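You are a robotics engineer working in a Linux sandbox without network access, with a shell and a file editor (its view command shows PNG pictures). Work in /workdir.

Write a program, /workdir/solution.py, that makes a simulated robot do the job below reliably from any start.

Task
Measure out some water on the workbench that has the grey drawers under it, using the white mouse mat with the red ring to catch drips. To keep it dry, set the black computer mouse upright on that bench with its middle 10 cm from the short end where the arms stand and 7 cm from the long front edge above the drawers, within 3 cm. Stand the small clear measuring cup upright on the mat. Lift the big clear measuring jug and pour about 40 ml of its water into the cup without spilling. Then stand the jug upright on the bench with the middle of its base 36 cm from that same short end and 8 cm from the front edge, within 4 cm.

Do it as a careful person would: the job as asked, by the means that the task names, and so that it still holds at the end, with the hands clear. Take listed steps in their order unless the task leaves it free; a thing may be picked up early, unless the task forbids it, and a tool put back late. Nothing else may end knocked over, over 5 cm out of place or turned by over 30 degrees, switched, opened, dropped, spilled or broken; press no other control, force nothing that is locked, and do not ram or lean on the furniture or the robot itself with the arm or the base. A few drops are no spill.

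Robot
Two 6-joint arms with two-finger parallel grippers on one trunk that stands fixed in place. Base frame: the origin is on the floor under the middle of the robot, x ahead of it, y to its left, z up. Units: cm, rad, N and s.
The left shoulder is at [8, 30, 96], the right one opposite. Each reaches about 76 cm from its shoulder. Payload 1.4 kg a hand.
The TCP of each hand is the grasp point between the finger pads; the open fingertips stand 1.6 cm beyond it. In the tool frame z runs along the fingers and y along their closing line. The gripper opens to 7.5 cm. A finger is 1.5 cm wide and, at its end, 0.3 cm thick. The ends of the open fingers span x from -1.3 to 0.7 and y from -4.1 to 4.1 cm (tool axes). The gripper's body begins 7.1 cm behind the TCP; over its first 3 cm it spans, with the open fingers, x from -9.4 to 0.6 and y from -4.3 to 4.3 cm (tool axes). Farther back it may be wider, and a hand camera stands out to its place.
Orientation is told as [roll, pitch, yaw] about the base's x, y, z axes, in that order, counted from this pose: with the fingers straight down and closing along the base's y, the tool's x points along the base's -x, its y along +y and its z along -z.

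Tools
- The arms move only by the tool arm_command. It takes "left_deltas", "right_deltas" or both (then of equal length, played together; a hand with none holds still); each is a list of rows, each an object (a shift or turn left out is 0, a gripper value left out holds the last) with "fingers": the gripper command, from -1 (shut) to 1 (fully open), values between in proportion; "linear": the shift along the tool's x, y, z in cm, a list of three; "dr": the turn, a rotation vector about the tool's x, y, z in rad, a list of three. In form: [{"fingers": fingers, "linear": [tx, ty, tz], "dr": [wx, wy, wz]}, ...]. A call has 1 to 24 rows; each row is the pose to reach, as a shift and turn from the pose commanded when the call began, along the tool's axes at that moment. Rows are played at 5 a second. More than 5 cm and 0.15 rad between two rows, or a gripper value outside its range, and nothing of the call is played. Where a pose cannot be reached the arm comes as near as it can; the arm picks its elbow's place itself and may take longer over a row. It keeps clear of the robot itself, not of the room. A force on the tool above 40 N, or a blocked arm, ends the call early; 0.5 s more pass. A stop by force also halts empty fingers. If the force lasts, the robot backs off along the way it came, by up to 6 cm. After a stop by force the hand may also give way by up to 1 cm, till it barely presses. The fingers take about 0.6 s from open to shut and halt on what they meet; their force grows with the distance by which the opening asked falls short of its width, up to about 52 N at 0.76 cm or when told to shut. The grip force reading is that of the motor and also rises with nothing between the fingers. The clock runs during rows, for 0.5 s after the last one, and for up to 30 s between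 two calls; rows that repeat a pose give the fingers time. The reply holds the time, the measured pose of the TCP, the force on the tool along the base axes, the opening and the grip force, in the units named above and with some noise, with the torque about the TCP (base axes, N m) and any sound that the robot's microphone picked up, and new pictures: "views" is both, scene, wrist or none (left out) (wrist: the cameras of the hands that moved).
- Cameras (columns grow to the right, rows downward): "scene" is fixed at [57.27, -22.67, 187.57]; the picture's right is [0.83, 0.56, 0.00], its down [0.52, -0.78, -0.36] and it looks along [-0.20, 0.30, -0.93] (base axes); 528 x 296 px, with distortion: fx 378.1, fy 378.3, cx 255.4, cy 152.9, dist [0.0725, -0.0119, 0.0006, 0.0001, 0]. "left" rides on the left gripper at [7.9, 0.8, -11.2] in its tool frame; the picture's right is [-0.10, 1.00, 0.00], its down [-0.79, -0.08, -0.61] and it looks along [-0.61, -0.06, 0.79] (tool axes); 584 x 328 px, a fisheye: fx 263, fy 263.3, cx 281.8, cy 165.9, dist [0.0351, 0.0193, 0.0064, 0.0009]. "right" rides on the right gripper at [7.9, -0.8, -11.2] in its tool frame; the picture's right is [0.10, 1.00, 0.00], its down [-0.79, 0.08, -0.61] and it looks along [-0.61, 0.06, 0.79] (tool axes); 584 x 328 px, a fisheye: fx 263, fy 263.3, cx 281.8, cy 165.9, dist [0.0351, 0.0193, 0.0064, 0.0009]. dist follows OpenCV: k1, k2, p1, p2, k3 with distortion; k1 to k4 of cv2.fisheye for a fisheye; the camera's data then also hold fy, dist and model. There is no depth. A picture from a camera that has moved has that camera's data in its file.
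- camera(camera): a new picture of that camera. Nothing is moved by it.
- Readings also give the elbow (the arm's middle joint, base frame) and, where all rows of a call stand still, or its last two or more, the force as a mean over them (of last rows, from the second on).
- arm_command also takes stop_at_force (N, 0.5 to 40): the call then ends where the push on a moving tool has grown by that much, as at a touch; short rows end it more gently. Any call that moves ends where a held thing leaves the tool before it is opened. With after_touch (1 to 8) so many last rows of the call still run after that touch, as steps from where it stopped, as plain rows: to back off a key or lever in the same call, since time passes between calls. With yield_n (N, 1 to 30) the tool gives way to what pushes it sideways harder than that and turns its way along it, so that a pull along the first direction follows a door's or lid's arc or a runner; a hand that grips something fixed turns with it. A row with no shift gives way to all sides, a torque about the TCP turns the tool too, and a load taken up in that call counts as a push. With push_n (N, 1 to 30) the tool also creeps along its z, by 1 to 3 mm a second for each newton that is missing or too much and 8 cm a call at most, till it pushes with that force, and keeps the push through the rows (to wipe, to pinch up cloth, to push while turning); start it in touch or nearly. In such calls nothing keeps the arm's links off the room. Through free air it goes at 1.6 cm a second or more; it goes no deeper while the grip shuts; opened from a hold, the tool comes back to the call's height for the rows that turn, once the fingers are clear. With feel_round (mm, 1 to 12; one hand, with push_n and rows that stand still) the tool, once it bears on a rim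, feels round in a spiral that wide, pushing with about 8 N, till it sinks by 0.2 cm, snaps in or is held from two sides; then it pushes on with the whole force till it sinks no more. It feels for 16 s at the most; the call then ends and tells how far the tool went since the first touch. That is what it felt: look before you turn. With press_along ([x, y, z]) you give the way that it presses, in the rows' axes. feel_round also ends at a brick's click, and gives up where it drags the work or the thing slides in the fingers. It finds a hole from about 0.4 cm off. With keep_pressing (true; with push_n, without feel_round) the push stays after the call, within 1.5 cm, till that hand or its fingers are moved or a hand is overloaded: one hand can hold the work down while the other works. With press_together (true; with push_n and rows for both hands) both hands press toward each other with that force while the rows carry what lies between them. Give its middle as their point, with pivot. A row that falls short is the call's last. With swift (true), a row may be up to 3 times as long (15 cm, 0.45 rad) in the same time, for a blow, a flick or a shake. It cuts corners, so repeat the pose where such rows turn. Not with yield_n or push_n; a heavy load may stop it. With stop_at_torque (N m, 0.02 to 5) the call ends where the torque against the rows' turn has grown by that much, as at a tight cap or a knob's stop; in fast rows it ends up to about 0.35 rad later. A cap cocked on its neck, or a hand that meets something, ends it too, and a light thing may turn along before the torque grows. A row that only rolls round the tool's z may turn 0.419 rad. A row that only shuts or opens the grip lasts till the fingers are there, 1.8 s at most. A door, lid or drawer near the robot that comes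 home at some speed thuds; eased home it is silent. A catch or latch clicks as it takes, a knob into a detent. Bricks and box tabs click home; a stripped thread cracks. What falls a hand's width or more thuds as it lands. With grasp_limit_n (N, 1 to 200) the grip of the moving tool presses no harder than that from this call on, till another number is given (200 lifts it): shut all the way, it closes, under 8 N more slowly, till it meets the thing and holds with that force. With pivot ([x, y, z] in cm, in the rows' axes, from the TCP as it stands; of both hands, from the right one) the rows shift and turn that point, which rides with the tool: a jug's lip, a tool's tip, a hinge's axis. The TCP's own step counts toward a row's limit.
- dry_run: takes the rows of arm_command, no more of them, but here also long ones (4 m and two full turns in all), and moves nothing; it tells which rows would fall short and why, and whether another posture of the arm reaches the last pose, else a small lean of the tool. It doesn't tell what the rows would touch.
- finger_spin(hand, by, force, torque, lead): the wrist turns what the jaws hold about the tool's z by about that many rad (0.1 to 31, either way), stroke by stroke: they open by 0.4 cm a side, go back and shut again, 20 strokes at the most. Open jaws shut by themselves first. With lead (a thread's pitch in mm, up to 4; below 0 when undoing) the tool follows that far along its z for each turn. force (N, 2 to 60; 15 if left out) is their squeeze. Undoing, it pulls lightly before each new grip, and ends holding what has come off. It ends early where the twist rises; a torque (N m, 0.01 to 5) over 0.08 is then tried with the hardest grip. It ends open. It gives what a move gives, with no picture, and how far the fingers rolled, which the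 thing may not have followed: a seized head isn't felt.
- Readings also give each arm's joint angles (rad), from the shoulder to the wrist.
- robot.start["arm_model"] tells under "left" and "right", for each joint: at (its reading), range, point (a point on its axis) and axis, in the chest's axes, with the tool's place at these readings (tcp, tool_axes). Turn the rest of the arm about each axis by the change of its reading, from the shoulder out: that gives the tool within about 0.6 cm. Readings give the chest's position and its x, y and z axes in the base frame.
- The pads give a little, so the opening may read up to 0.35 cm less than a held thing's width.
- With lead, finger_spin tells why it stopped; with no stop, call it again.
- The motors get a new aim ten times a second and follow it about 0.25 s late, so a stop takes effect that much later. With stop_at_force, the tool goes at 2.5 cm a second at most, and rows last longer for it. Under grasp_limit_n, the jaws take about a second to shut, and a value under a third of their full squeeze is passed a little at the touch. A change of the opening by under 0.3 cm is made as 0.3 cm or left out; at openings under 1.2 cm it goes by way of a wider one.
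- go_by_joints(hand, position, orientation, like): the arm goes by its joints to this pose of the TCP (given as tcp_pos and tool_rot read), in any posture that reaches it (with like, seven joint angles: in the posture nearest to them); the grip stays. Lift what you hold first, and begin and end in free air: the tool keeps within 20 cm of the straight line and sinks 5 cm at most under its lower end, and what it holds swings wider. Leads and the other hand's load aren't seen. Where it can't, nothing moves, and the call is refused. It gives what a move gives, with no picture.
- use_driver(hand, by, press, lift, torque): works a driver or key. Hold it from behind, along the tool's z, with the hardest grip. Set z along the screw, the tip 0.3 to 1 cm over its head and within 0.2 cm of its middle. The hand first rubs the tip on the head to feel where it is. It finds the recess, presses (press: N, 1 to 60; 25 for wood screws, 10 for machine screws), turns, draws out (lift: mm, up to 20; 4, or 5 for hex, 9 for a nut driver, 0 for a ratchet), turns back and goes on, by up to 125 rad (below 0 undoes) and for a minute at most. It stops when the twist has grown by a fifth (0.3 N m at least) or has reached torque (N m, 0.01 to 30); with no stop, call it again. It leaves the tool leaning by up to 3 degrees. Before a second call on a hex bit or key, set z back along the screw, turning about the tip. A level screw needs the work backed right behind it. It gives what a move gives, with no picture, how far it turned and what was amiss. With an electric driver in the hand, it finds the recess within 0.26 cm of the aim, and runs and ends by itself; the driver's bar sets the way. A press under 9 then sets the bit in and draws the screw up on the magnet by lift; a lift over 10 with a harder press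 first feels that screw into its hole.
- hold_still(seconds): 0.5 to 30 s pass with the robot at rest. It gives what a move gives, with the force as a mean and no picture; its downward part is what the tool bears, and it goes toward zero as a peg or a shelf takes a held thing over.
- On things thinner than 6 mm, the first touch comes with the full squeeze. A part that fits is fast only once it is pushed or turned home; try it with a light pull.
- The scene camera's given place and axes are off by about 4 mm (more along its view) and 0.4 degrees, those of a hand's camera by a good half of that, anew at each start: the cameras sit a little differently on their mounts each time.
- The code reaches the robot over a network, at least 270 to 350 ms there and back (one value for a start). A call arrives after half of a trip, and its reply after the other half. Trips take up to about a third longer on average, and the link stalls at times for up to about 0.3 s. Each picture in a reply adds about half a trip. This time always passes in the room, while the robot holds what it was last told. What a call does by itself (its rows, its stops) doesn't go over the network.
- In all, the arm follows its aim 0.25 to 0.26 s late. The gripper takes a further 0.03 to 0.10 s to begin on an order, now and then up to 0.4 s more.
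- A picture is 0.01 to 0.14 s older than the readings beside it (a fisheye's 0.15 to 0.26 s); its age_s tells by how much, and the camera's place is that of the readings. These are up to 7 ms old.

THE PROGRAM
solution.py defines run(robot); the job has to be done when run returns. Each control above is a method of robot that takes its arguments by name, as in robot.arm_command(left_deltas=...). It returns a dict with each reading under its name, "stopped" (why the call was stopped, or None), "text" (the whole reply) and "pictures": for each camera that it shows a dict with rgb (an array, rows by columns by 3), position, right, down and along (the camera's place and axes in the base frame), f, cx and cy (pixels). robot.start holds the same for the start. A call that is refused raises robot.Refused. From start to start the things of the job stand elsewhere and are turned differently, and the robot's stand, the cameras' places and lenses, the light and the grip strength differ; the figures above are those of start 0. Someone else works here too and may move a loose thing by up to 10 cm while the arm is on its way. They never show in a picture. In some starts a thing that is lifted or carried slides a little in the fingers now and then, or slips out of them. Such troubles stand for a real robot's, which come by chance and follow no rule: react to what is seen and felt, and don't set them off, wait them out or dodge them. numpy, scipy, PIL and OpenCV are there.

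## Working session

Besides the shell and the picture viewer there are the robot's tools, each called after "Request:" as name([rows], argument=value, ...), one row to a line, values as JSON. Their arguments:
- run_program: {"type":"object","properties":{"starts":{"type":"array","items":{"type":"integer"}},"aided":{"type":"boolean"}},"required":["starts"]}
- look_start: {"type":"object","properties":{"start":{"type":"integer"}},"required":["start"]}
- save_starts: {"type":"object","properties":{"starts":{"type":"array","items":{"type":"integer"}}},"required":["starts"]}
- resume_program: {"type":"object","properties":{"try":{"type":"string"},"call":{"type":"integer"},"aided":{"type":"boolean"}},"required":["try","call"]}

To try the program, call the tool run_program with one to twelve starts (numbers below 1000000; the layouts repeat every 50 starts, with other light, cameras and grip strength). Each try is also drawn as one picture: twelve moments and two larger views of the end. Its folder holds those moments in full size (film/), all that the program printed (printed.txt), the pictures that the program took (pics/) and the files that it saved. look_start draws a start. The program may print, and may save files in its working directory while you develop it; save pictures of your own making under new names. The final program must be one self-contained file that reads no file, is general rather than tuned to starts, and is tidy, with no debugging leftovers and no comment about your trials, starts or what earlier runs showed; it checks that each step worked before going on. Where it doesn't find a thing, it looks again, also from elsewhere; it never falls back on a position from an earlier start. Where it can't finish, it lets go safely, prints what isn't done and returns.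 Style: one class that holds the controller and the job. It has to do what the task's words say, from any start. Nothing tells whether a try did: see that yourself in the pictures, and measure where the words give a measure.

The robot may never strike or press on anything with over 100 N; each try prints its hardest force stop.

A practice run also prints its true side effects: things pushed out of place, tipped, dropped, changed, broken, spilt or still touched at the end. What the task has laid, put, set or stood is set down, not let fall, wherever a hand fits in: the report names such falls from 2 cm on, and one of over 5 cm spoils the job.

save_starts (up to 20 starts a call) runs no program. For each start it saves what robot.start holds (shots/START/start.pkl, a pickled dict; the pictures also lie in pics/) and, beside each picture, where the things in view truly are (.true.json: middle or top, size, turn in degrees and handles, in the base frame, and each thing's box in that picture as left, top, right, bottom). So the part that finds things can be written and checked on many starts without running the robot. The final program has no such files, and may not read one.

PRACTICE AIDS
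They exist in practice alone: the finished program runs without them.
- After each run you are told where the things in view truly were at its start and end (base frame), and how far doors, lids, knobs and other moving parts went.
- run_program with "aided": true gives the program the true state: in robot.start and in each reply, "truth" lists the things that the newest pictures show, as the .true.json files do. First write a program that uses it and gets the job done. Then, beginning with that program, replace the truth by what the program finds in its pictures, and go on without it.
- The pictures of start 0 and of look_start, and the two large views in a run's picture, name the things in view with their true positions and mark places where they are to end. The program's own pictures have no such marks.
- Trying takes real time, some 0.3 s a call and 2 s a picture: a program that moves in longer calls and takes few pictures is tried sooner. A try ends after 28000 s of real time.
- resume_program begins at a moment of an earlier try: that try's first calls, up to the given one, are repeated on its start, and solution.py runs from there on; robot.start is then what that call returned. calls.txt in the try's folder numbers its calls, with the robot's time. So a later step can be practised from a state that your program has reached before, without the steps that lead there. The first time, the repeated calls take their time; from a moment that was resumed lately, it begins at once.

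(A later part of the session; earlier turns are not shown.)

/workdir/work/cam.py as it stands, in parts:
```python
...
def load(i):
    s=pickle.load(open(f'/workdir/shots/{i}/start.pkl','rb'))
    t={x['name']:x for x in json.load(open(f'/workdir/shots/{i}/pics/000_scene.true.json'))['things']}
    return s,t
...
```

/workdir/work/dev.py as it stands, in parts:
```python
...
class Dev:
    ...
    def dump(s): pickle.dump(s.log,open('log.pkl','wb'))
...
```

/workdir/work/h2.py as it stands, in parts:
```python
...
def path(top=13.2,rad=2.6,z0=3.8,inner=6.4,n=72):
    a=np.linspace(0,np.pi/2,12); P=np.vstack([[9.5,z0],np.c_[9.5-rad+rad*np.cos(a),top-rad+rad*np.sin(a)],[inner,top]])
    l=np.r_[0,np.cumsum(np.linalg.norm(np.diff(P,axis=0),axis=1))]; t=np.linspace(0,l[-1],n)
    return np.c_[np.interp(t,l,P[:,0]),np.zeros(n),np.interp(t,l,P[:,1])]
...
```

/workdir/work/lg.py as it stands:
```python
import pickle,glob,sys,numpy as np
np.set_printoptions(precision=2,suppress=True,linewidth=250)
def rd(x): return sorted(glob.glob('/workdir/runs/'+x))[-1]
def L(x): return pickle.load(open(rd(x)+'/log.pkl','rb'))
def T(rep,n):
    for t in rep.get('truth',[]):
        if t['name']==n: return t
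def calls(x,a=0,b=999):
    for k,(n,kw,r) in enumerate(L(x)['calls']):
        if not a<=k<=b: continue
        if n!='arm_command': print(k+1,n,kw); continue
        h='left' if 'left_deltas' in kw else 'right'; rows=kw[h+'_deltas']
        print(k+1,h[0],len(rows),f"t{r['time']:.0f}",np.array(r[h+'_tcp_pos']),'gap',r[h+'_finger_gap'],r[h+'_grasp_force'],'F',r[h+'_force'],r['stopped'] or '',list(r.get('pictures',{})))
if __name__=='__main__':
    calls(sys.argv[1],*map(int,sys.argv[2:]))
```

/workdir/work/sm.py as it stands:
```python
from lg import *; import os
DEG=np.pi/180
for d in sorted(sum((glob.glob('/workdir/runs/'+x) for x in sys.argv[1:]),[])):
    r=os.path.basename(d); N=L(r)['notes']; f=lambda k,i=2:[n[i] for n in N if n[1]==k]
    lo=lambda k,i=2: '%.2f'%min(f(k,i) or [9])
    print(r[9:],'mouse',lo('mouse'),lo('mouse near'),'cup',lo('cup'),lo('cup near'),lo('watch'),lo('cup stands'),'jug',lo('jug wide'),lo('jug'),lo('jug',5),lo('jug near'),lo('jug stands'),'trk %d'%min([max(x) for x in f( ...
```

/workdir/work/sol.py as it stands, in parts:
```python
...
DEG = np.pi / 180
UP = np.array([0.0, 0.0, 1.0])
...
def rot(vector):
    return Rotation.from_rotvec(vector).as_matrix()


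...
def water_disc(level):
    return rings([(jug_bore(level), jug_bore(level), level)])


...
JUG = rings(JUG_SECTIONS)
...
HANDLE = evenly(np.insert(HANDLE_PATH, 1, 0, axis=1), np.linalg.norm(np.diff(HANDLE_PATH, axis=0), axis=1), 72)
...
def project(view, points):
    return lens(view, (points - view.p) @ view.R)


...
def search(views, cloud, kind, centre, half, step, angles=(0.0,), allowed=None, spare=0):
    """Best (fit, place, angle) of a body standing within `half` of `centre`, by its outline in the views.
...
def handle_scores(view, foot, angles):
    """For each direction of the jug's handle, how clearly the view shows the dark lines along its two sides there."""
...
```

Request:
run_program(starts=[619,508,509,612,669,658], aided=true)

```text
start 619: the program ran to its end; ended at 295 s after 184 calls; force stops 0; side effects: none; picture: runs/036_start619/film.png
truly, at the start (base frame, cm): computer mouse middle [49.6, 4.9, 94.2], turned -117.0 degrees; workbench right end top [36.1, 4.9, 92.0], turned -135.0 degrees; measuring cup middle [37.8, -9.1, 94.5], turned 14.0 degrees; mouse pad middle [54.2, 1.8, 92.1], turned -115.0 degrees; measuring jug middle [59.8, 29.4, 99.2], turned -140.0 degrees; workbench middle [113.1, 50.6, 46.0], turned -135.0 degrees; degreaser can middle [60.1, -26.5, 101.4], turned -75.0 degrees; top chest drawer middle [75.7, 22.4, 73.7], slid to 0.0 (shut 0.0, open 38.0); workshop sign middle [63.8, -15.3, 104.4], turned -132.0 degrees; second chest drawer middle [75.7, 22.4, 67.6], slid to 0.0 (shut 0.0, open 38.0)
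truly, at the end (base frame, cm): computer mouse middle [33.6, 1.9, 93.9], turned -117.0 degrees; workbench right end top [36.1, 4.9, 92.0], turned -135.0 degrees; measuring cup middle [54.1, 1.5, 94.8], turned 10.0 degrees; mouse pad middle [54.3, 1.8, 92.1], turned -115.0 degrees; measuring jug middle [52.7, 20.6, 99.2], turned -166.0 degrees; workbench middle [113.1, 50.6, 46.0], turned -135.0 degrees; degreaser can middle [60.1, -26.5, 101.4], turned -75.0 degrees; workshop sign middle [63.8, -15.3, 104.4], turned -132.0 degrees
truly, parts that move: top chest drawer slides from 0 (shut) to 380 (open) mm: 0 at the start, 0 to 0 on the way, 0 at the end; second chest drawer slides from 0 (shut) to 380 (open) mm: 0 at the start, 0 to 0 on the way, 0 at the end; rear brake lever turns from 0 (shut) to 13 (open) degrees: -0 at the start, -0 to -0 on the way, -0 at the end; gear shifter turns from 0 (shut) to 60 (open) degrees: 0 at the start, 0 to 0 on the way, 0 at the end
Done: about 39 ml are in the cup.

start 508: the program ran to its end; ended at 382 s after 235 calls; force stops 0; side effects: none; picture: runs/036_start508/film.png
truly, at the start (base frame, cm): computer mouse middle [49.6, 4.9, 94.2], turned -117.0 degrees; workbench right end top [36.1, 4.9, 92.0], turned -135.0 degrees; measuring cup middle [42.0, -13.9, 94.5], turned 126.0 degrees; mouse pad middle [54.2, 1.8, 92.1], turned -115.0 degrees; measuring jug middle [56.2, 25.1, 99.2], turned -135.0 degrees; workbench middle [113.1, 50.6, 46.0], turned -135.0 degrees; workshop sign middle [63.8, -15.3, 104.4], turned -132.0 degrees
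truly, at the end (base frame, cm): computer mouse middle [33.7, 1.8, 93.9], turned -117.0 degrees; workbench right end top [36.1, 4.9, 92.0], turned -135.0 degrees; measuring cup middle [54.8, 1.6, 94.8], turned 127.0 degrees; mouse pad middle [54.3, 1.8, 92.1], turned -115.0 degrees; measuring jug middle [52.8, 20.6, 99.2], turned -171.0 degrees; workbench middle [113.1, 50.6, 46.0], turned -135.0 degrees; workshop sign middle [63.8, -15.3, 104.4], turned -132.0 degrees
truly, parts that move: top chest drawer slides from 0 (shut) to 380 (open) mm: 0 at the start, 0 to 0 on the way, 0 at the end; second chest drawer slides from 0 (shut) to 380 (open) mm: 0 at the start, 0 to 0 on the way, 0 at the end; rear brake lever turns from 0 (shut) to 13 (open) degrees: -0 at the start, -0 to -0 on the way, -0 at the end; gear shifter turns from 0 (shut) to 60 (open) degrees: 0 at the start, 0 to 0 on the way, 0 at the end
Done: about 43 ml are in the cup.

start 509: the program ran to its end; ended at 264 s after 176 calls; force stops 0; side effects: none; picture: runs/036_start509/film.png
truly, at the start (base frame, cm): computer mouse middle [49.6, 4.9, 94.2], turned -117.0 degrees; workbench right end top [36.1, 4.9, 92.0], turned -135.0 degrees; measuring cup middle [38.7, -10.5, 94.5], turned 107.0 degrees; mouse pad middle [54.2, 1.8, 92.1], turned -115.0 degrees; measuring jug middle [56.2, 25.1, 99.2], turned -135.0 degrees; workbench middle [113.1, 50.6, 46.0], turned -135.0 degrees; workshop sign middle [63.8, -15.3, 104.4], turned -132.0 degrees; vice handle middle [-4.0, -50.6, 96.1], turned to 3960.0 degrees (shut 0.0, open 6300.0)
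truly, at the end (base frame, cm): computer mouse middle [33.5, 2.3, 93.9], turned -117.0 degrees; workbench right end top [36.1, 4.9, 92.0], turned -135.0 degrees; measuring cup middle [54.5, 1.4, 94.8], turned 106.0 degrees; mouse pad middle [54.3, 1.8, 92.1], turned -115.0 degrees; measuring jug middle [52.4, 21.0, 99.2], turned -159.0 degrees; workbench middle [113.1, 50.6, 46.0], turned -135.0 degrees; workshop sign middle [63.8, -15.3, 104.4], turned -132.0 degrees; vice handle middle [-4.0, -50.6, 96.1], turned to 3960.0 degrees (shut 0.0, open 6300.0)
truly, parts that move: vice handle turns from 0 (shut) to 6300 (open) degrees: 3960 at the start, 3960 to 3960 on the way, 3960 at the end; top chest drawer slides from 0 (shut) to 380 (open) mm: 0 at the start, 0 to 0 on the way, 0 at the end; second chest drawer slides from 0 (shut) to 380 (open) mm: 0 at the start, 0 to 0 on the way, 0 at the end; rear brake lever turns from 0 (shut) to 13 (open) degrees: -0 at the start, -0 to -0 on the way, -0 at the end; gear shifter turns from 0 (shut) to 60 (open) degrees: 0 at the start, 0 to 0 on the way, 0 at the end
Done: about 42 ml are in the cup.

start 612: the program ran to its end; ended at 281 s after 195 calls; force stops 0; side effects: none; picture: runs/036_start612/film.png
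truly, at the start (base frame, cm): computer mouse middle [49.6, 4.9, 94.2], turned -117.0 degrees; workbench right end top [36.1, 4.9, 92.0], turned -135.0 degrees; measuring cup middle [45.5, -16.3, 94.5], turned 5.0 degrees; mouse pad middle [54.2, 1.8, 92.1], turned -115.0 degrees; measuring jug middle [61.6, 31.0, 99.2], turned 43.0 degrees; workbench middle [113.1, 50.6, 46.0], turned -135.0 degrees; degreaser can middle [60.1, -26.5, 101.4], turned -75.0 degrees; top chest drawer middle [75.7, 22.4, 73.7], slid to 0.0 (shut 0.0, open 38.0); workshop sign middle [63.8, -15.3, 104.4], turned -132.0 degrees; second chest drawer middle [75.7, 22.4, 67.6], slid to 0.0 (shut 0.0, open 38.0)
truly, at the end (base frame, cm): computer mouse middle [33.7, 1.9, 93.9], turned -116.0 degrees; workbench right end top [36.1, 4.9, 92.0], turned -135.0 degrees; measuring cup middle [54.1, 1.3, 94.8], turned 4.0 degrees; mouse pad middle [54.3, 1.8, 92.1], turned -115.0 degrees; measuring jug middle [54.5, 22.0, 99.2], turned 45.0 degrees; workbench middle [113.1, 50.6, 46.0], turned -135.0 degrees; degreaser can middle [60.1, -26.5, 101.4], turned -75.0 degrees; workshop sign middle [63.8, -15.3, 104.4], turned -132.0 degrees
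truly, parts that move: top chest drawer slides from 0 (shut) to 380 (open) mm: 0 at the start, 0 to 0 on the way, 0 at the end; second chest drawer slides from 0 (shut) to 380 (open) mm: 0 at the start, 0 to 0 on the way, 0 at the end; gear shifter turns from 0 (shut) to 60 (open) degrees: 0 at the start, 0 to 0 on the way, 0 at the end; rear brake lever turns from 0 (shut) to 13 (open) degrees: -0 at the start, -0 to -0 on the way, -0 at the end; third chest drawer slides from 0 (shut) to 380 (open) mm: 0 at the start, 0 to 0 on the way, 0 at the end
Done: about 38 ml are in the cup.

start 669: the program ran to its end; ended at 281 s after 188 calls; force stops 0; side effects: none; picture: runs/036_start669/film.png
truly, at the start (base frame, cm): computer mouse middle [49.6, 4.9, 94.2], turned -117.0 degrees; workbench right end top [36.1, 4.9, 92.0], turned -135.0 degrees; measuring cup middle [37.8, -9.1, 94.5], turned 14.0 degrees; mouse pad middle [54.2, 1.8, 92.1], turned -115.0 degrees; measuring jug middle [59.8, 29.4, 99.2], turned -141.0 degrees; workbench middle [113.1, 50.6, 46.0], turned -135.0 degrees; degreaser can middle [60.1, -26.5, 101.4], turned -75.0 degrees; top chest drawer middle [75.7, 22.4, 73.7], slid to 0.0 (shut 0.0, open 38.0); workshop sign middle [63.8, -15.3, 104.4], turned -132.0 degrees; second chest drawer middle [75.7, 22.4, 67.6], slid to 0.0 (shut 0.0, open 38.0)
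truly, at the end (base frame, cm): computer mouse middle [33.8, 1.5, 93.9], turned -118.0 degrees; workbench right end top [36.1, 4.9, 92.0], turned -135.0 degrees; measuring cup middle [54.0, 1.9, 94.8], turned 13.0 degrees; mouse pad middle [54.3, 1.8, 92.1], turned -115.0 degrees; measuring jug middle [52.4, 20.7, 99.2], turned -165.0 degrees; workbench middle [113.1, 50.6, 46.0], turned -135.0 degrees; degreaser can middle [60.1, -26.5, 101.4], turned -75.0 degrees; workshop sign middle [63.8, -15.3, 104.4], turned -132.0 degrees; frame polish can middle [71.9, -13.2, 101.4], turned -75.0 degrees
truly, parts that move: top chest drawer slides from 0 (shut) to 380 (open) mm: 0 at the start, 0 to 0 on the way, 0 at the end; second chest drawer slides from 0 (shut) to 380 (open) mm: 0 at the start, 0 to 0 on the way, 0 at the end; gear shifter turns from 0 (shut) to 60 (open) degrees: 0 at the start, 0 to 0 on the way, 0 at the end; rear brake lever turns from 0 (shut) to 13 (open) degrees: -0 at the start, -0 to -0 on the way, -0 at the end
Done: about 37 ml are in the cup.

start 658: the program ran to its end; ended at 248 s after 170 calls; force stops 0; side effects: none; picture: runs/036_start658/film.png
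truly, at the start (base frame, cm): computer mouse middle [49.6, 4.9, 94.2], turned -117.0 degrees; workbench right end top [36.1, 4.9, 92.0], turned -135.0 degrees; measuring cup middle [42.0, -13.9, 94.5], turned 126.0 degrees; mouse pad middle [54.2, 1.8, 92.1], turned -115.0 degrees; measuring jug middle [56.2, 25.1, 99.2], turned -135.0 degrees; workbench middle [113.1, 50.6, 46.0], turned -135.0 degrees; degreaser can middle [60.1, -26.5, 101.4], turned -75.0 degrees; workshop sign middle [63.8, -15.3, 104.4], turned -132.0 degrees
truly, at the end (base frame, cm): computer mouse middle [33.1, 1.7, 93.9], turned -117.0 degrees; workbench right end top [36.1, 4.9, 92.0], turned -135.0 degrees; measuring cup middle [54.5, 2.1, 94.8], turned 126.0 degrees; mouse pad middle [54.3, 1.8, 92.1], turned -115.0 degrees; measuring jug middle [52.3, 20.3, 99.2], turned -165.0 degrees; workbench middle [113.1, 50.6, 46.0], turned -135.0 degrees; degreaser can middle [60.1, -26.5, 101.4], turned -75.0 degrees; workshop sign middle [63.8, -15.3, 104.4], turned -132.0 degrees
truly, parts that move: top chest drawer slides from 0 (shut) to 380 (open) mm: 0 at the start, 0 to 0 on the way, 0 at the end; second chest drawer slides from 0 (shut) to 380 (open) mm: 0 at the start, 0 to 0 on the way, 0 at the end; rear brake lever turns from 0 (shut) to 13 (open) degrees: -0 at the start, -0 to -0 on the way, -0 at the end; gear shifter turns from 0 (shut) to 60 (open) degrees: 0 at the start, 0 to 0 on the way, 0 at the end
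Done: about 38 ml are in the cup.
```

```bash
cd /workdir/work; python sm.py '036_*'; python lag.py '036_*' | cut -c1-220 | tail -60; cat meas.py; head -3 r028.txt
```

```text
508 mouse 0.33 0.47 cup 0.43 0.40 0.49 0.39 jug 0.53 0.97 0.07 0.50 0.91 trk 31 agree 91 miss 2.2 [43.] ['the jug has slid in th', 'the jug is not where i']
509 mouse 0.42 0.47 cup 0.44 0.50 0.51 0.47 jug 0.75 0.94 0.40 0.83 0.84 trk 32 agree 105 miss 0.0 [42.] []
612 mouse 0.36 0.47 cup 0.51 0.52 0.48 0.48 jug 0.55 0.88 0.32 0.53 0.77 trk 68 agree 111 miss 0.0 [36. 38.] []
619 mouse 0.37 0.46 cup 0.45 -0.10 0.51 0.47 jug 0.52 0.99 0.55 0.43 0.77 trk 46 agree 114 miss 0.0 [39.] ['the cup is not where i']
658 mouse 0.37 0.53 cup 0.44 0.42 0.48 0.44 jug 0.63 0.88 0.24 0.74 0.82 trk 43 agree 96 miss 0.0 [38.] []
669 mouse 0.38 0.51 cup 0.43 0.51 0.48 0.46 jug 0.57 0.97 0.49 0.53 0.82 trk 45 agree 101 miss 0.0 [35. 37.] []
036_start508 offsets [-0.001, 0.008, -0.005, 0.092, -0.035, 0.054] vol [391, 391]
   92:91 99:85 151:88
036_start509 offsets [0.003, -0.009, 0.011, 0.078, 0.021, -0.023] vol [357]
   82:90 153:86 154:92 155:88
036_start612 offsets [0.003, -0.005, 0.009, 0.071, 0.005, 0.019] vol [333]
   93:100 165:104
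036_start619 offsets [0.004, -0.002, 0.005, 0.087, 0.002, -0.023] vol [410]
   95:91 96:97 99:86 100:100 101:97 104:92 108:86 156:91 157:93 160:88 161:103 162:106 163:86 164:93 165:88
036_start658 offsets [-0.01, 0.003, -0.002, 0.085, -0.029, 0.046] vol [349]
   151:85
036_start669 offsets [-0.001, -0.009, 0.012, 0.088, 0.006, -0.021] vol [349]
   87:90 89:86 92:86 162:88
import numpy as np,sys
# start, mouse, cup, mat, jug middle, jug turn, bench dy
rows=eval(open(sys.argv[1]).read())
for s,m,c,mat,j,t,dy in rows:
    mm=np.array([32.5,2.8+dy]); jm=np.array([51.6,20.5+dy]); t=np.radians(t)
    base=np.array(j)-1.45*np.array([np.cos(t),np.sin(t)])
    vis=np.array([1.2,-1.2])
    print(s,'mouse off %.1f (from the top edge %.1f)'%(np.linalg.norm(m-mm),np.linalg.norm(m-mm-vis)),'cup off mat middle %.1f'%np.linalg.norm(np.subtract(c,mat)),'jug base off %.1f (from the top edge %.1f)'%(np.linalg.norm(base-jm),np.linalg.norm(base-jm-vis)))
[(443,(33.8,1.6),(54.0,1.5),(54.3,1.8),(53.2,20.1),-133,0),
(445,(33.5,1.5),(54.2,1.3),(54.3,1.8),(52.3,20.3),-135,0),
(447,(33.2,2.0),(54.1,1.6),(54.3,1.8),(52.8,20.0),-134,0),
```

```bash
cd /workdir/work; grep -n -E "jug|track|trouble|brim|miss|grip plan" ../runs/036_start508/notes.txt | cut -c1-200 | head -70; cat lg.py
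```

```text
25:65 t111 jug wide 0.53 [57.11 25.96 92.  ]  
29:71 t122 jug 0.98 [57.11 25.96 92.  ] 5.20 0.50 -137.00   
30:71 t122 grip plan 74 3 6.63
31:74 t130 jug near 0.50 [0.   0.15 0.  ]
32:77 t134 jug near 0.54 [0.   0.15 0.  ]
33:82 t142 jug taken 0.95 [50.36 19.31 98.62] 
34:86 t150 track 0.00 [109.  51.  90. 108. 109. 109.  30.] [ 0.14  0.1  -0.13] [0.14 0.97 0.71]     
36:86 t150 brim 54.00 10.00 -30.00 -25.00
37:90 t161 track 32.00 [32. 23. 28. 28. 32. 32. 21.] [-0.12  0.53 -2.11] [ 1.24 -0.25  2.99]     
39:90 t161 trouble the jug has slid in the fingers RuntimeError
40:94 t170 track 0.00 [85. 58. 82. 84. 80. 73. 24.] [-0.12  0.55 -0.85] [-3.93  1.09  1.43]     
42:102 t183 jug put [44.75 17.58 99.17]  [0.2  0.67 0.08 0.08 0.39 0.22]
45:114 t205 jug wide 0.65 [54.11 20.56 92.  ]  
49:121 t218 jug 0.98 [53.61 20.76 92.  ] 5.40 0.07 -163.00   
50:121 t218 trouble the jug is not where it was RuntimeError
53:131 t236 jug wide 0.70 [54.11 20.56 92.  ]  
57:137 t247 jug 0.97 [54.01 20.76 92.  ] 5.20 0.43 -163.00   
58:137 t247 grip plan 74 3 6.63
59:139 t254 jug near 0.76 [ 0.15 -0.    0.  ]
60:141 t256 jug near 0.78 [ 0.15 -0.    0.  ]
61:145 t263 jug taken 0.97 [44.96 17.78 98.79] 
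62:149 t272 track 0.00 [110.  52.  85. 109. 108. 101.  46.] [-0.37 -0.08 -0.19] [0.78 1.24 0.56]     
64:149 t272 brim 54.00 10.00 -35.00 -25.00
65:153 t282 track 32.00 [36. 16. 26. 40. 37. 41. 32.] [-0.09  0.03 -1.04] [ 2.86  1.15 -0.05]     
67:159 t290 track 43.00 [35. 24. 35. 31. 44. 38. 16.] [-0.45  0.59 -1.54] [ 6.31 -0.28  0.79]     
69:163 t296 track 49.00 [25. 16. 23. 31. 26. 30. 15.] [-0.1   0.28 -0.32] [-0.6   0.44  0.32]     
93:210 t344 track 0.00 [89. 54. 69. 82. 87. 83. 69.] [-0.53 -0.25 -0.58] [1.74 1.31 1.69]     
95:217 t354 jug put [44.58 19.42 99.1 ]  [ 0.07  1.03 -0.43  0.54 -0.75  0.25]
96:220 t361 miss 0.62 [ 42.74  26.9  101.57]
97:220 t361 miss 1.53 [ 42.49  28.08 103.54]
98:220 t361 miss 2.17 [ 42.32  28.92 104.93]
100:228 t372 jug stands 0.91 [ 0.95 -0.25  0.  ]
import pickle,glob,sys,numpy as np
np.set_printoptions(precision=2,suppress=True,linewidth=250)
def rd(x): return sorted(glob.glob('/workdir/runs/'+x))[-1]
def L(x): return pickle.load(open(rd(x)+'/log.pkl','rb'))
def T(rep,n):
    for t in rep.get('truth',[]):
        if t['name']==n: return t
def calls(x,a=0,b=999):
    for k,(n,kw,r) in enumerate(L(x)['calls']):
        if not a<=k<=b: continue
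        if n!='arm_command': print(k+1,n,kw); continue
        h='left' if 'left_deltas' in kw else 'right'; rows=kw[h+'_deltas']
        print(k+1,h[0],len(rows),f"t{r['time']:.0f}",np.array(r[h+'_tcp_pos']),'gap',r[h+'_finger_gap'],r[h+'_grasp_force'],'F',r[h+'_force'],r['stopped'] or '',list(r.get('pictures',{})))
if __name__=='__main__':
    calls(sys.argv[1],*map(int,sys.argv[2:]))
```

View /workdir/runs/036_start508/film.png

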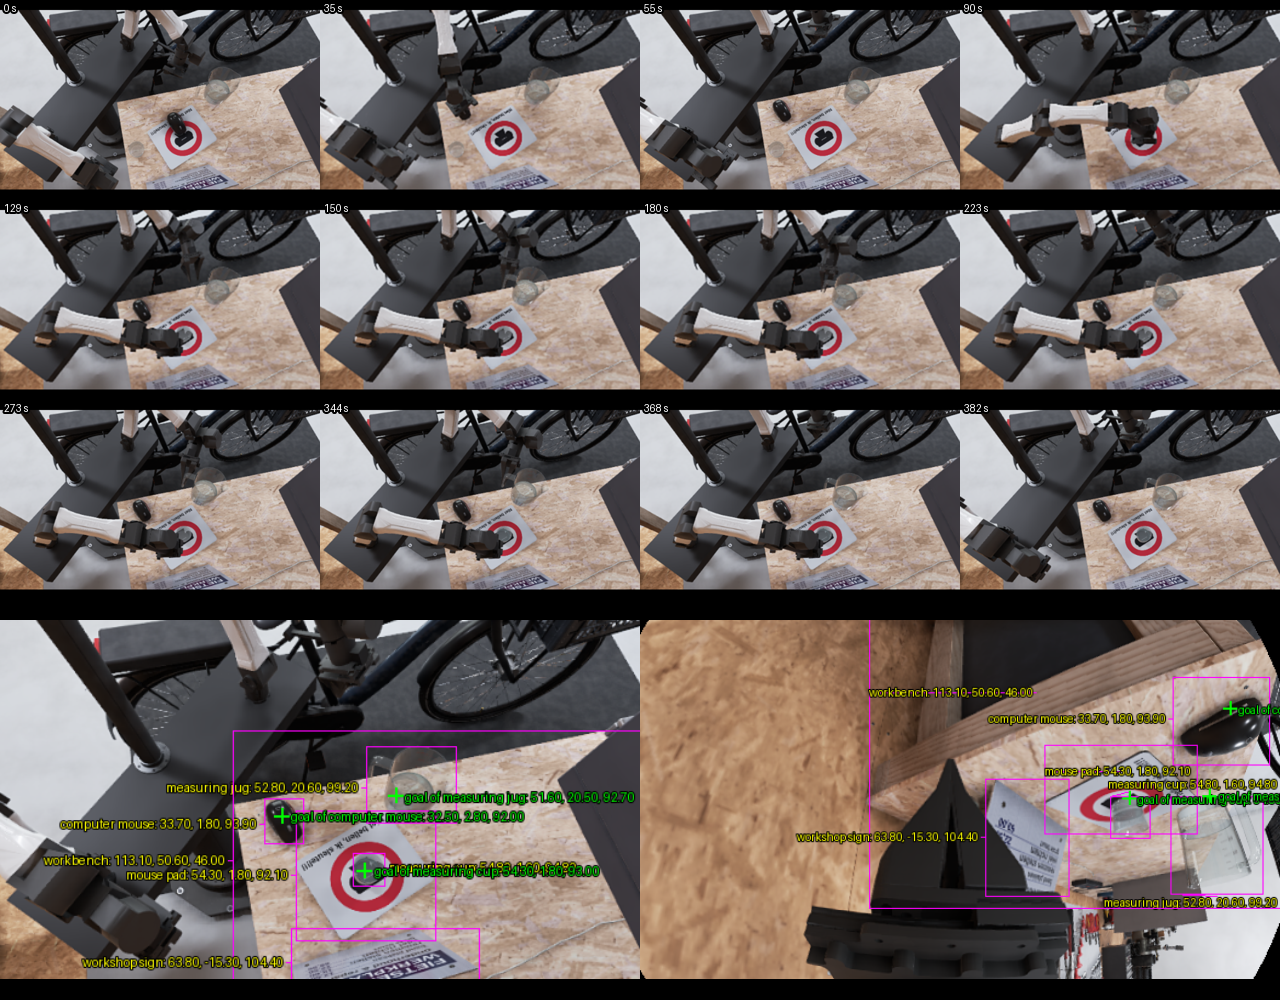

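```bash
cd /workdir/work; sed -n 24,60p ../runs/036_start508/notes.txt | cut -c1-220; cat > hv2.py <<'E'
from lg import *
import sol, cv2
from sol import *
N=L(sys.argv[1])['notes']
J=[n for n in N if n[1]=='jug']
ims=[]
for n in J:
    foot,level,views=n[3],n[4],n[7]
    print(n[:7])
    row=[]
    for v in views:
        ang=np.arange(-180,180)*DEG
        s=handle_scores(v,foot,ang); print('  ',s.max().round(2),(ang[s.argmax()]/DEG).round(), search([v],water_disc(level),'water',foot,0.8,0.1)[:2])
        im=v.rgb.copy()
        for pts in (JUG+foot, water_disc(level)+foot, HANDLE@rot(n[6]*DEG*UP).T+foot):
            for u in project(v,pts)[::3]: cv2.circle(im,tuple(int(round(x)) for x in u),0,(255,0,0),-1)
        row.append(im)
    ims.append(np.hstack(row))
cv2.imwrite('a.png',np.vstack(ims)[...,::-1])
E
python hv2.py 036_start508
```

```text
65 t111 look left 256 [-0.13 -0.1   0.02] [-0.11 -0.24  0.03] 
65 t111 jug wide 0.53 [57.11 25.96 92.  ]  
67 t115 look left 213 [ 0.   -0.12 -0.11] [-0.44  0.41 -0.26] 
69 t119 look left 109 [ 0.19 -0.12  0.07] [-0.85 -0.31 -0.38] 
71 t122 look left 91 [ 0.    0.31 -0.05] [-0.75 -0.37 -0.19] 
71 t122 jug 0.98 [57.11 25.96 92.  ] 5.20 0.50 -137.00   
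71 t122 grip plan 74 3 6.63
74 t130 jug near 0.50 [0.   0.15 0.  ]
77 t134 jug near 0.54 [0.   0.15 0.  ]
82 t142 jug taken 0.95 [50.36 19.31 98.62] 
86 t150 track 0.00 [109.  51.  90. 108. 109. 109.  30.] [ 0.14  0.1  -0.13] [0.14 0.97 0.71]     
86 t150 cup stands 0.48 [-0.1  0.2  0. ]
86 t150 brim 54.00 10.00 -30.00 -25.00
90 t161 track 32.00 [32. 23. 28. 28. 32. 32. 21.] [-0.12  0.53 -2.11] [ 1.24 -0.25  2.99]     
90 t161 cup stands 0.50 [-0.2  0.4  0. ]
90 t161 trouble the jug has slid in the fingers RuntimeError
94 t170 track 0.00 [85. 58. 82. 84. 80. 73. 24.] [-0.12  0.55 -0.85] [-3.93  1.09  1.43]     
94 t170 cup stands 0.49 [-0.3  0.5  0. ]
102 t183 jug put [44.75 17.58 99.17]  [0.2  0.67 0.08 0.08 0.39 0.22]
110 t197 cup stands 0.49 [-0.1  0.4  0. ]
114 t205 look left 118 [-0.38 -0.33 -0.71] [ 0.36 -0.09 -0.16] 
114 t205 jug wide 0.65 [54.11 20.56 92.  ]  
116 t209 look left 196 [-0.12 -0.15 -0.14] [ 0.32  0.02 -0.25] 
119 t215 look left 109 [-0.1   0.06  0.09] [-0.41 -0.23 -0.25] 
121 t218 look left 105 [-0.11  0.12  0.16] [-0.14 -0.1  -0.01] 
121 t218 jug 0.98 [53.61 20.76 92.  ] 5.40 0.07 -163.00   
121 t218 trouble the jug is not where it was RuntimeError
128 t230 cup stands 0.50 [-0.1  0.3  0. ]
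131 t236 look left 240 [ 0.02 -0.08 -0.04] [ 0.06 -0.14  0.21] 
131 t236 jug wide 0.70 [54.11 20.56 92.  ]  
133 t239 look left 179 [-0.   -0.01 -0.12] [ 0.53 -0.06  0.08] 
135 t244 look left 114 [-0.11  0.1   0.11] [-0.21 -0.03 -0.29] 
137 t247 look left 113 [-0.1   0.08  0.15] [-0.06 -0.04  0.03] 
137 t247 jug 0.97 [54.01 20.76 92.  ] 5.20 0.43 -163.00   
137 t247 grip plan 74 3 6.63
139 t254 jug near 0.76 [ 0.15 -0.    0.  ]
141 t256 jug near 0.78 [ 0.15 -0.    0.  ]
(71, 'jug', np.float32(0.981823), array([57.11, 25.96, 92.  ]), np.float64(5.200000000000003), np.float32(0.4951082), np.float64(-137.0))Traceback (most recent call last):
  File "/workdir/work/hv2.py", line 13, in <module>
    s=handle_scores(v,foot,ang); print('  ',s.max().round(2),(ang[s.argmax()]/DEG).round(), search([v],water_disc(level),'water',foot,0.8,0.1)[:2])
  File "/workdir/work/sol.py", line 454, in handle_scores
    image = cv2.GaussianBlur(view.log.mean(2), (0, 0), 0.5)
                             ^^^^^^^^
AttributeError: 'types.SimpleNamespace' object has no attribute 'log'
```

```bash
cd /workdir/work; cat wrap.py; sed -i 's/    for v in views:/    for v in views:\n        v.log=np.log(v.rgb.astype(np.float32)+12)/' hv2.py; python hv2.py 036_start508
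```

```text
import pickle,traceback,time,numpy as np,sol
from types import SimpleNamespace
np.set_printoptions(precision=2,suppress=True,linewidth=250)
class Proxy:
    """logs calls; replays the first n calls from an earlier log"""
    def __init__(s,robot,old=None,n=0):
        s.r=robot; s.old=old; s.n=n; s.calls=[]; s.start=old['start'] if old else robot.start
        s.Refused=getattr(robot,'Refused',RuntimeError)
    def __getattr__(s,name):
        def f(**kw):
            k=len(s.calls)
            if k<s.n:
                assert s.old['calls'][k][0]==name,(k,name,s.old['calls'][k][0]); rep=s.old['calls'][k][2]
            elif s.r is None: raise StopIteration
            else: rep=getattr(s.r,name)(**kw)
            s.calls.append((name,kw,rep)); return rep
        return f
def isview(x): return isinstance(x,SimpleNamespace) and hasattr(x,'rgb')
def strip(x):
    if isview(x): return SimpleNamespace(**{k:v for k,v in vars(x).items() if k not in('log','lit')})
    if isinstance(x,(list,tuple)): return type(x)(strip(y) for y in x)
    if isinstance(x,SimpleNamespace): return SimpleNamespace(**vars(x))
    return x
def fmt(x):
    if isview(x): return ''
    if isinstance(x,(list,tuple)): return ' '.join(fmt(y) for y in x)
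    if isinstance(x,SimpleNamespace): return ''
    if isinstance(x,np.ndarray) and x.ndim>1: return ''
    if isinstance(x,(float,np.floating)): return f'{x:.2f}'
    return str(x)
def go(robot,old=None,n=0,cls=None,save=True):
    if old: old=pickle.load(open(f'/workdir/runs/{old}/log.pkl','rb'))
    P=Proxy(robot,old,n); notes=[]; lines=[]
    class J(cls or sol.Job):
        def note(s,*a):
            notes.append((len(P.calls),)+strip(a))
            if a[0]!='errors': lines.append(f"{len(P.calls)} t{s.reply.get('time',0):.0f} "+fmt(a))
    j=None
    try: j=J(P); j.run()
    except StopIteration: pass
    except Exception: lines.append(traceback.format_exc()); print(lines[-1][-150:])
    if save:
        open('notes.txt','w').write('\n'.join(lines)+'\n')
        pickle.dump(dict(start=P.start,calls=P.calls,notes=notes),open('log.pkl','wb'))
    return j,notes,lines
(71, 'jug', np.float32(0.981823), array([57.11, 25.96, 92.  ]), np.float64(5.200000000000003), np.float32(0.4951082), np.float64(-137.0))Traceback (most recent call last):
  File "/workdir/work/hv2.py", line 14, in <module>
    s=handle_scores(v,foot,ang); print('  ',s.max().round(2),(ang[s.argmax()]/DEG).round(), search([v],water_disc(level),'water',foot,0.8,0.1)[:2])
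                                                                                            ~~~~~~^^^^^^^^^^^^^^^^^^^^^^^^^^^^^^^^^^^^^^^^^^^^
  File "/workdir/work/sol.py", line 361, in search
    images = [tone(view, 0.5 * reach * view.f[0] / np.linalg.norm(view.p - centre), kind) for view in views]
              ~~~~^^^^^^^^^^^^^^^^^^^^^^^^^^^^^^^^^^^^^^^^^^^^^^^^^^^^^^^^^^^^^^^^^^^^^^^
  File "/workdir/work/sol.py", line 331, in tone
    return np.where(view.lit, soft(image), np.float32("nan"))
                    ^^^^^^^^
AttributeError: 'types.SimpleNamespace' object has no attribute 'lit'
```

```bash
cd /workdir/work; sed -i 's/        v.log=np.log(v.rgb.astype(np.float32)+12)/        v.log=np.log(v.rgb.astype(np.float32)+12); li=cv2.GaussianBlur(v.rgb.max(2).astype(np.float32),(0,0),1.0); v.lit=li>0.38*np.percentile(li,95)/' hv2.py; python hv2.py 036_start508
```

```text
(71, 'jug', np.float32(0.981823), array([57.11, 25.96, 92.  ]), np.float64(5.200000000000003), np.float32(0.4951082), np.float64(-137.0))
   0.93 -135.0 (np.float32(1.0), array([57.11, 25.86, 92.  ]))
   0.84 -128.0 (np.float32(1.0), array([56.91, 25.86, 92.  ]))
   0.32 -41.0 (np.float32(0.9511564), array([57.21, 25.86, 92.  ]))
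(121, 'jug', np.float32(0.9823157), array([53.61, 20.76, 92.  ]), np.float64(5.400000000000003), np.float32(0.067843944), np.float64(-163.0))
   0.69 -163.0 (np.float32(0.98957884), array([53.81, 20.76, 92.  ]))
   0.34 -163.0 (np.float32(0.9984659), array([53.61, 21.06, 92.  ]))
   0.35 -35.0 (np.float32(0.96446687), array([53.61, 20.76, 92.  ]))
(137, 'jug', np.float32(0.96595687), array([54.01, 20.76, 92.  ]), np.float64(5.200000000000003), np.float32(0.42661113), np.float64(-163.0))
   0.4 -162.0 (np.float32(1.0), array([54.01, 20.76, 92.  ]))
   0.75 -164.0 (np.float32(0.99811536), array([54.01, 20.56, 92.  ]))
   0.24 177.0 (np.float32(0.93850136), array([53.81, 20.66, 92.  ]))
```

View /workdir/work/a.png

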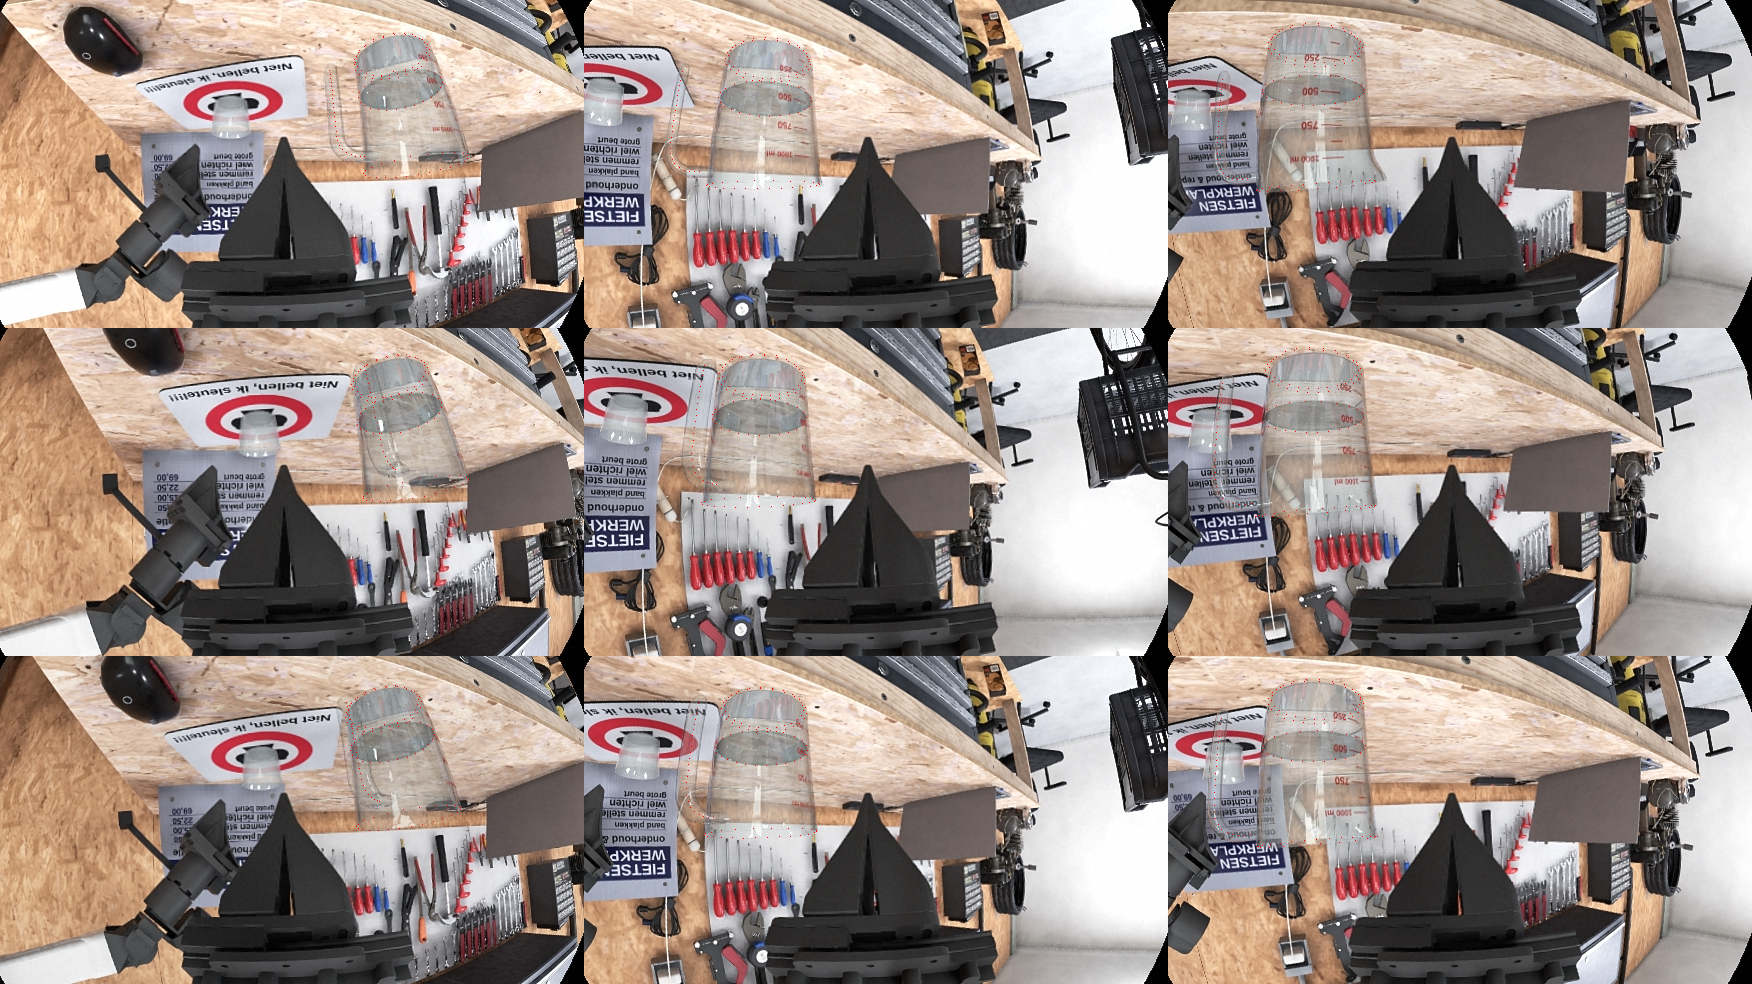

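```bash
cd /workdir/work; cat > hv3.py <<'E'
from lg import *
import sol, cv2, os
from sol import *
out=[]
for d in sorted(glob.glob('/workdir/runs/0[23]*')):
    r=os.path.basename(d)
    if not os.path.exists(d+'/log.pkl') or r[:3]<'021' or r[:3] in('030','031','032','033','034'): continue
    try: G=L(r)
    except Exception as e: continue
    N=G['notes']; wide=None
    for n in N:
        if n[1]=='jug wide': wide=n[-1]
        if n[1]=='jug' and len(n)>7 and wide is not None:
            foot,level,views=n[3],n[4],list(n[7])+[wide]
            t=None
            for k in range(n[0]-1,-1,-1):
                t=T(G['calls'][k][2],'measuring jug')
                if t: break
            if not t: continue
            S=[]
            for v in views:
                v.log=np.log(v.rgb.astype(np.float32)+12)
                S.append(handle_scores(v,foot,np.arange(-180,180)*DEG))
            out.append((r,n[0],float(n[2]),foot,t,np.array(S)))
pickle.dump(out,open('hv3.pkl','wb')); print(len(out), out[0][4])
E
time python hv3.py
```

```text
69 {'name': 'measuring jug', 'centre': [56.2, 25.1, 99.2], 'size': [17.3, 12.0, 14.5], 'yaw': -135.0, 'tilt': 0, 'foot_top_z': [92.0, 106.5], 'handles': [[50.6, 19.4, 100.0]]}
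real	0m10.268s
user	0m8.979s
sys	0m1.333s
```

```bash
cd /workdir/work; cat > hv4.py <<'E'
import pickle,numpy as np
np.set_printoptions(precision=2,suppress=True,linewidth=250)
D=pickle.load(open('hv3.pkl','rb')); A=np.arange(-180,180)
def wr(a): return (a+180)%360-180
crit={'mean':lambda S:S.mean(0),'best3':lambda S:np.sort(S,0)[1:].mean(0),'clip-.2':lambda S:np.maximum(S,-0.2).mean(0),'clip0':lambda S:np.maximum(S,0).mean(0)}
for k,f in crit.items():
    rows=[]
    for r,c,fit,foot,t,S in D:
        if fit<0.6: continue
        s=f(S); e=wr(A[s.argmax()]-t['yaw']); false=s[abs(wr(A-t['yaw']))>15].max(); true=s[abs(wr(A-t['yaw']))<=6].max()
        rows.append((e,true,false,true-false))
    R=np.array(rows); print(k,len(R),'err max',abs(R[:,0]).max(),'rms',R[:,0].std().round(2),'true low',np.sort(R[:,1])[:6],'false high',np.sort(R[:,2])[-5:],'margin',np.sort(R[:,3])[:5])
for r,c,fit,foot,t,S in D:
    s=S.mean(0)
    if s.max()<0.33: print(r,c,round(fit,2),t['yaw'],A[s.argmax()],s.max().round(2),S[:,s.argmax()])
E
python hv4.py
```

```text
mean 69 err max 6.0 rms 1.68 true low [0.07 0.22 0.24 0.25 0.27 0.3 ] false high [0.12 0.12 0.13 0.14 0.14] margin [0.01 0.17 0.19 0.19 0.22]
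best3 69 err max 6.0 rms 1.68 true low [0.3  0.33 0.37 0.38 0.39 0.39] false high [0.22 0.23 0.23 0.23 0.24] margin [0.19 0.21 0.24 0.26 0.26]
clip-.2 69 err max 6.0 rms 1.66 true low [0.18 0.22 0.24 0.25 0.27 0.3 ] false high [0.12 0.12 0.13 0.14 0.14] margin [0.12 0.17 0.19 0.19 0.22]
clip0 69 err max 6.0 rms 1.6 true low [0.25 0.26 0.28 0.28 0.3  0.31] false high [0.17 0.18 0.18 0.18 0.19] margin [0.14 0.17 0.18 0.19 0.19]
022_start148 72 0.94 49.0 49 0.33 [-0.03  0.35  0.88  0.11]
024_start17 117 0.95 46.0 45 0.31 [0.06 0.33 0.61 0.23]
026_start330 73 0.94 39.0 38 0.3 [0.12 0.17 0.9  0.01]
027_start334 70 0.96 -135.0 -132 0.27 [ 0.61  0.46 -0.18  0.19]
029_start522 115 0.89 37.0 37 0.22 [ 0.09  0.15  0.77 -0.1 ]
029_start527 85 0.99 36.0 36 0.25 [-0.08  0.1   0.93  0.06]
035_start612 76 0.87 43.0 42 0.32 [0.09 0.17 0.89 0.11]
036_start508 121 0.98 -162.0 -163 0.07 [ 0.69  0.34 -0.63 -0.12]
036_start612 77 0.88 43.0 42 0.32 [0.09 0.13 0.89 0.14]
036_start658 68 0.88 -135.0 -133 0.24 [ 0.57  0.34 -0.13  0.19]
```

```bash
cd /workdir/work; cat >> hv4.py <<'E'
for k,f in crit.items():
    T=[];F=[]
    for r,c,fit,foot,t,S in D:
        s=f(S); a=A[s.argmax()]; T.append(s.max()-s[abs(wr(A-a))>20].max())
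        s=np.where(abs(wr(A-t['yaw']))>20,s,-1); a=A[s.argmax()]; F.append(s.max()-s[abs(wr(A-a))>20].max())
    print(k,np.sort(T)[:6],np.sort(F)[-8:])
E
python hv4.py | tail -4
```

```text
mean [0.01 0.19 0.19 0.22 0.23 0.24] [0.05 0.05 0.05 0.05 0.07 0.07 0.08 0.08]
best3 [0.19 0.24 0.26 0.28 0.28 0.29] [0.06 0.07 0.09 0.09 0.1  0.11 0.11 0.12]
clip-.2 [0.12 0.19 0.19 0.22 0.23 0.24] [0.05 0.05 0.05 0.05 0.05 0.07 0.07 0.08]
clip0 [0.17 0.18 0.19 0.19 0.21 0.22] [0.06 0.06 0.07 0.07 0.07 0.08 0.08 0.08]
```

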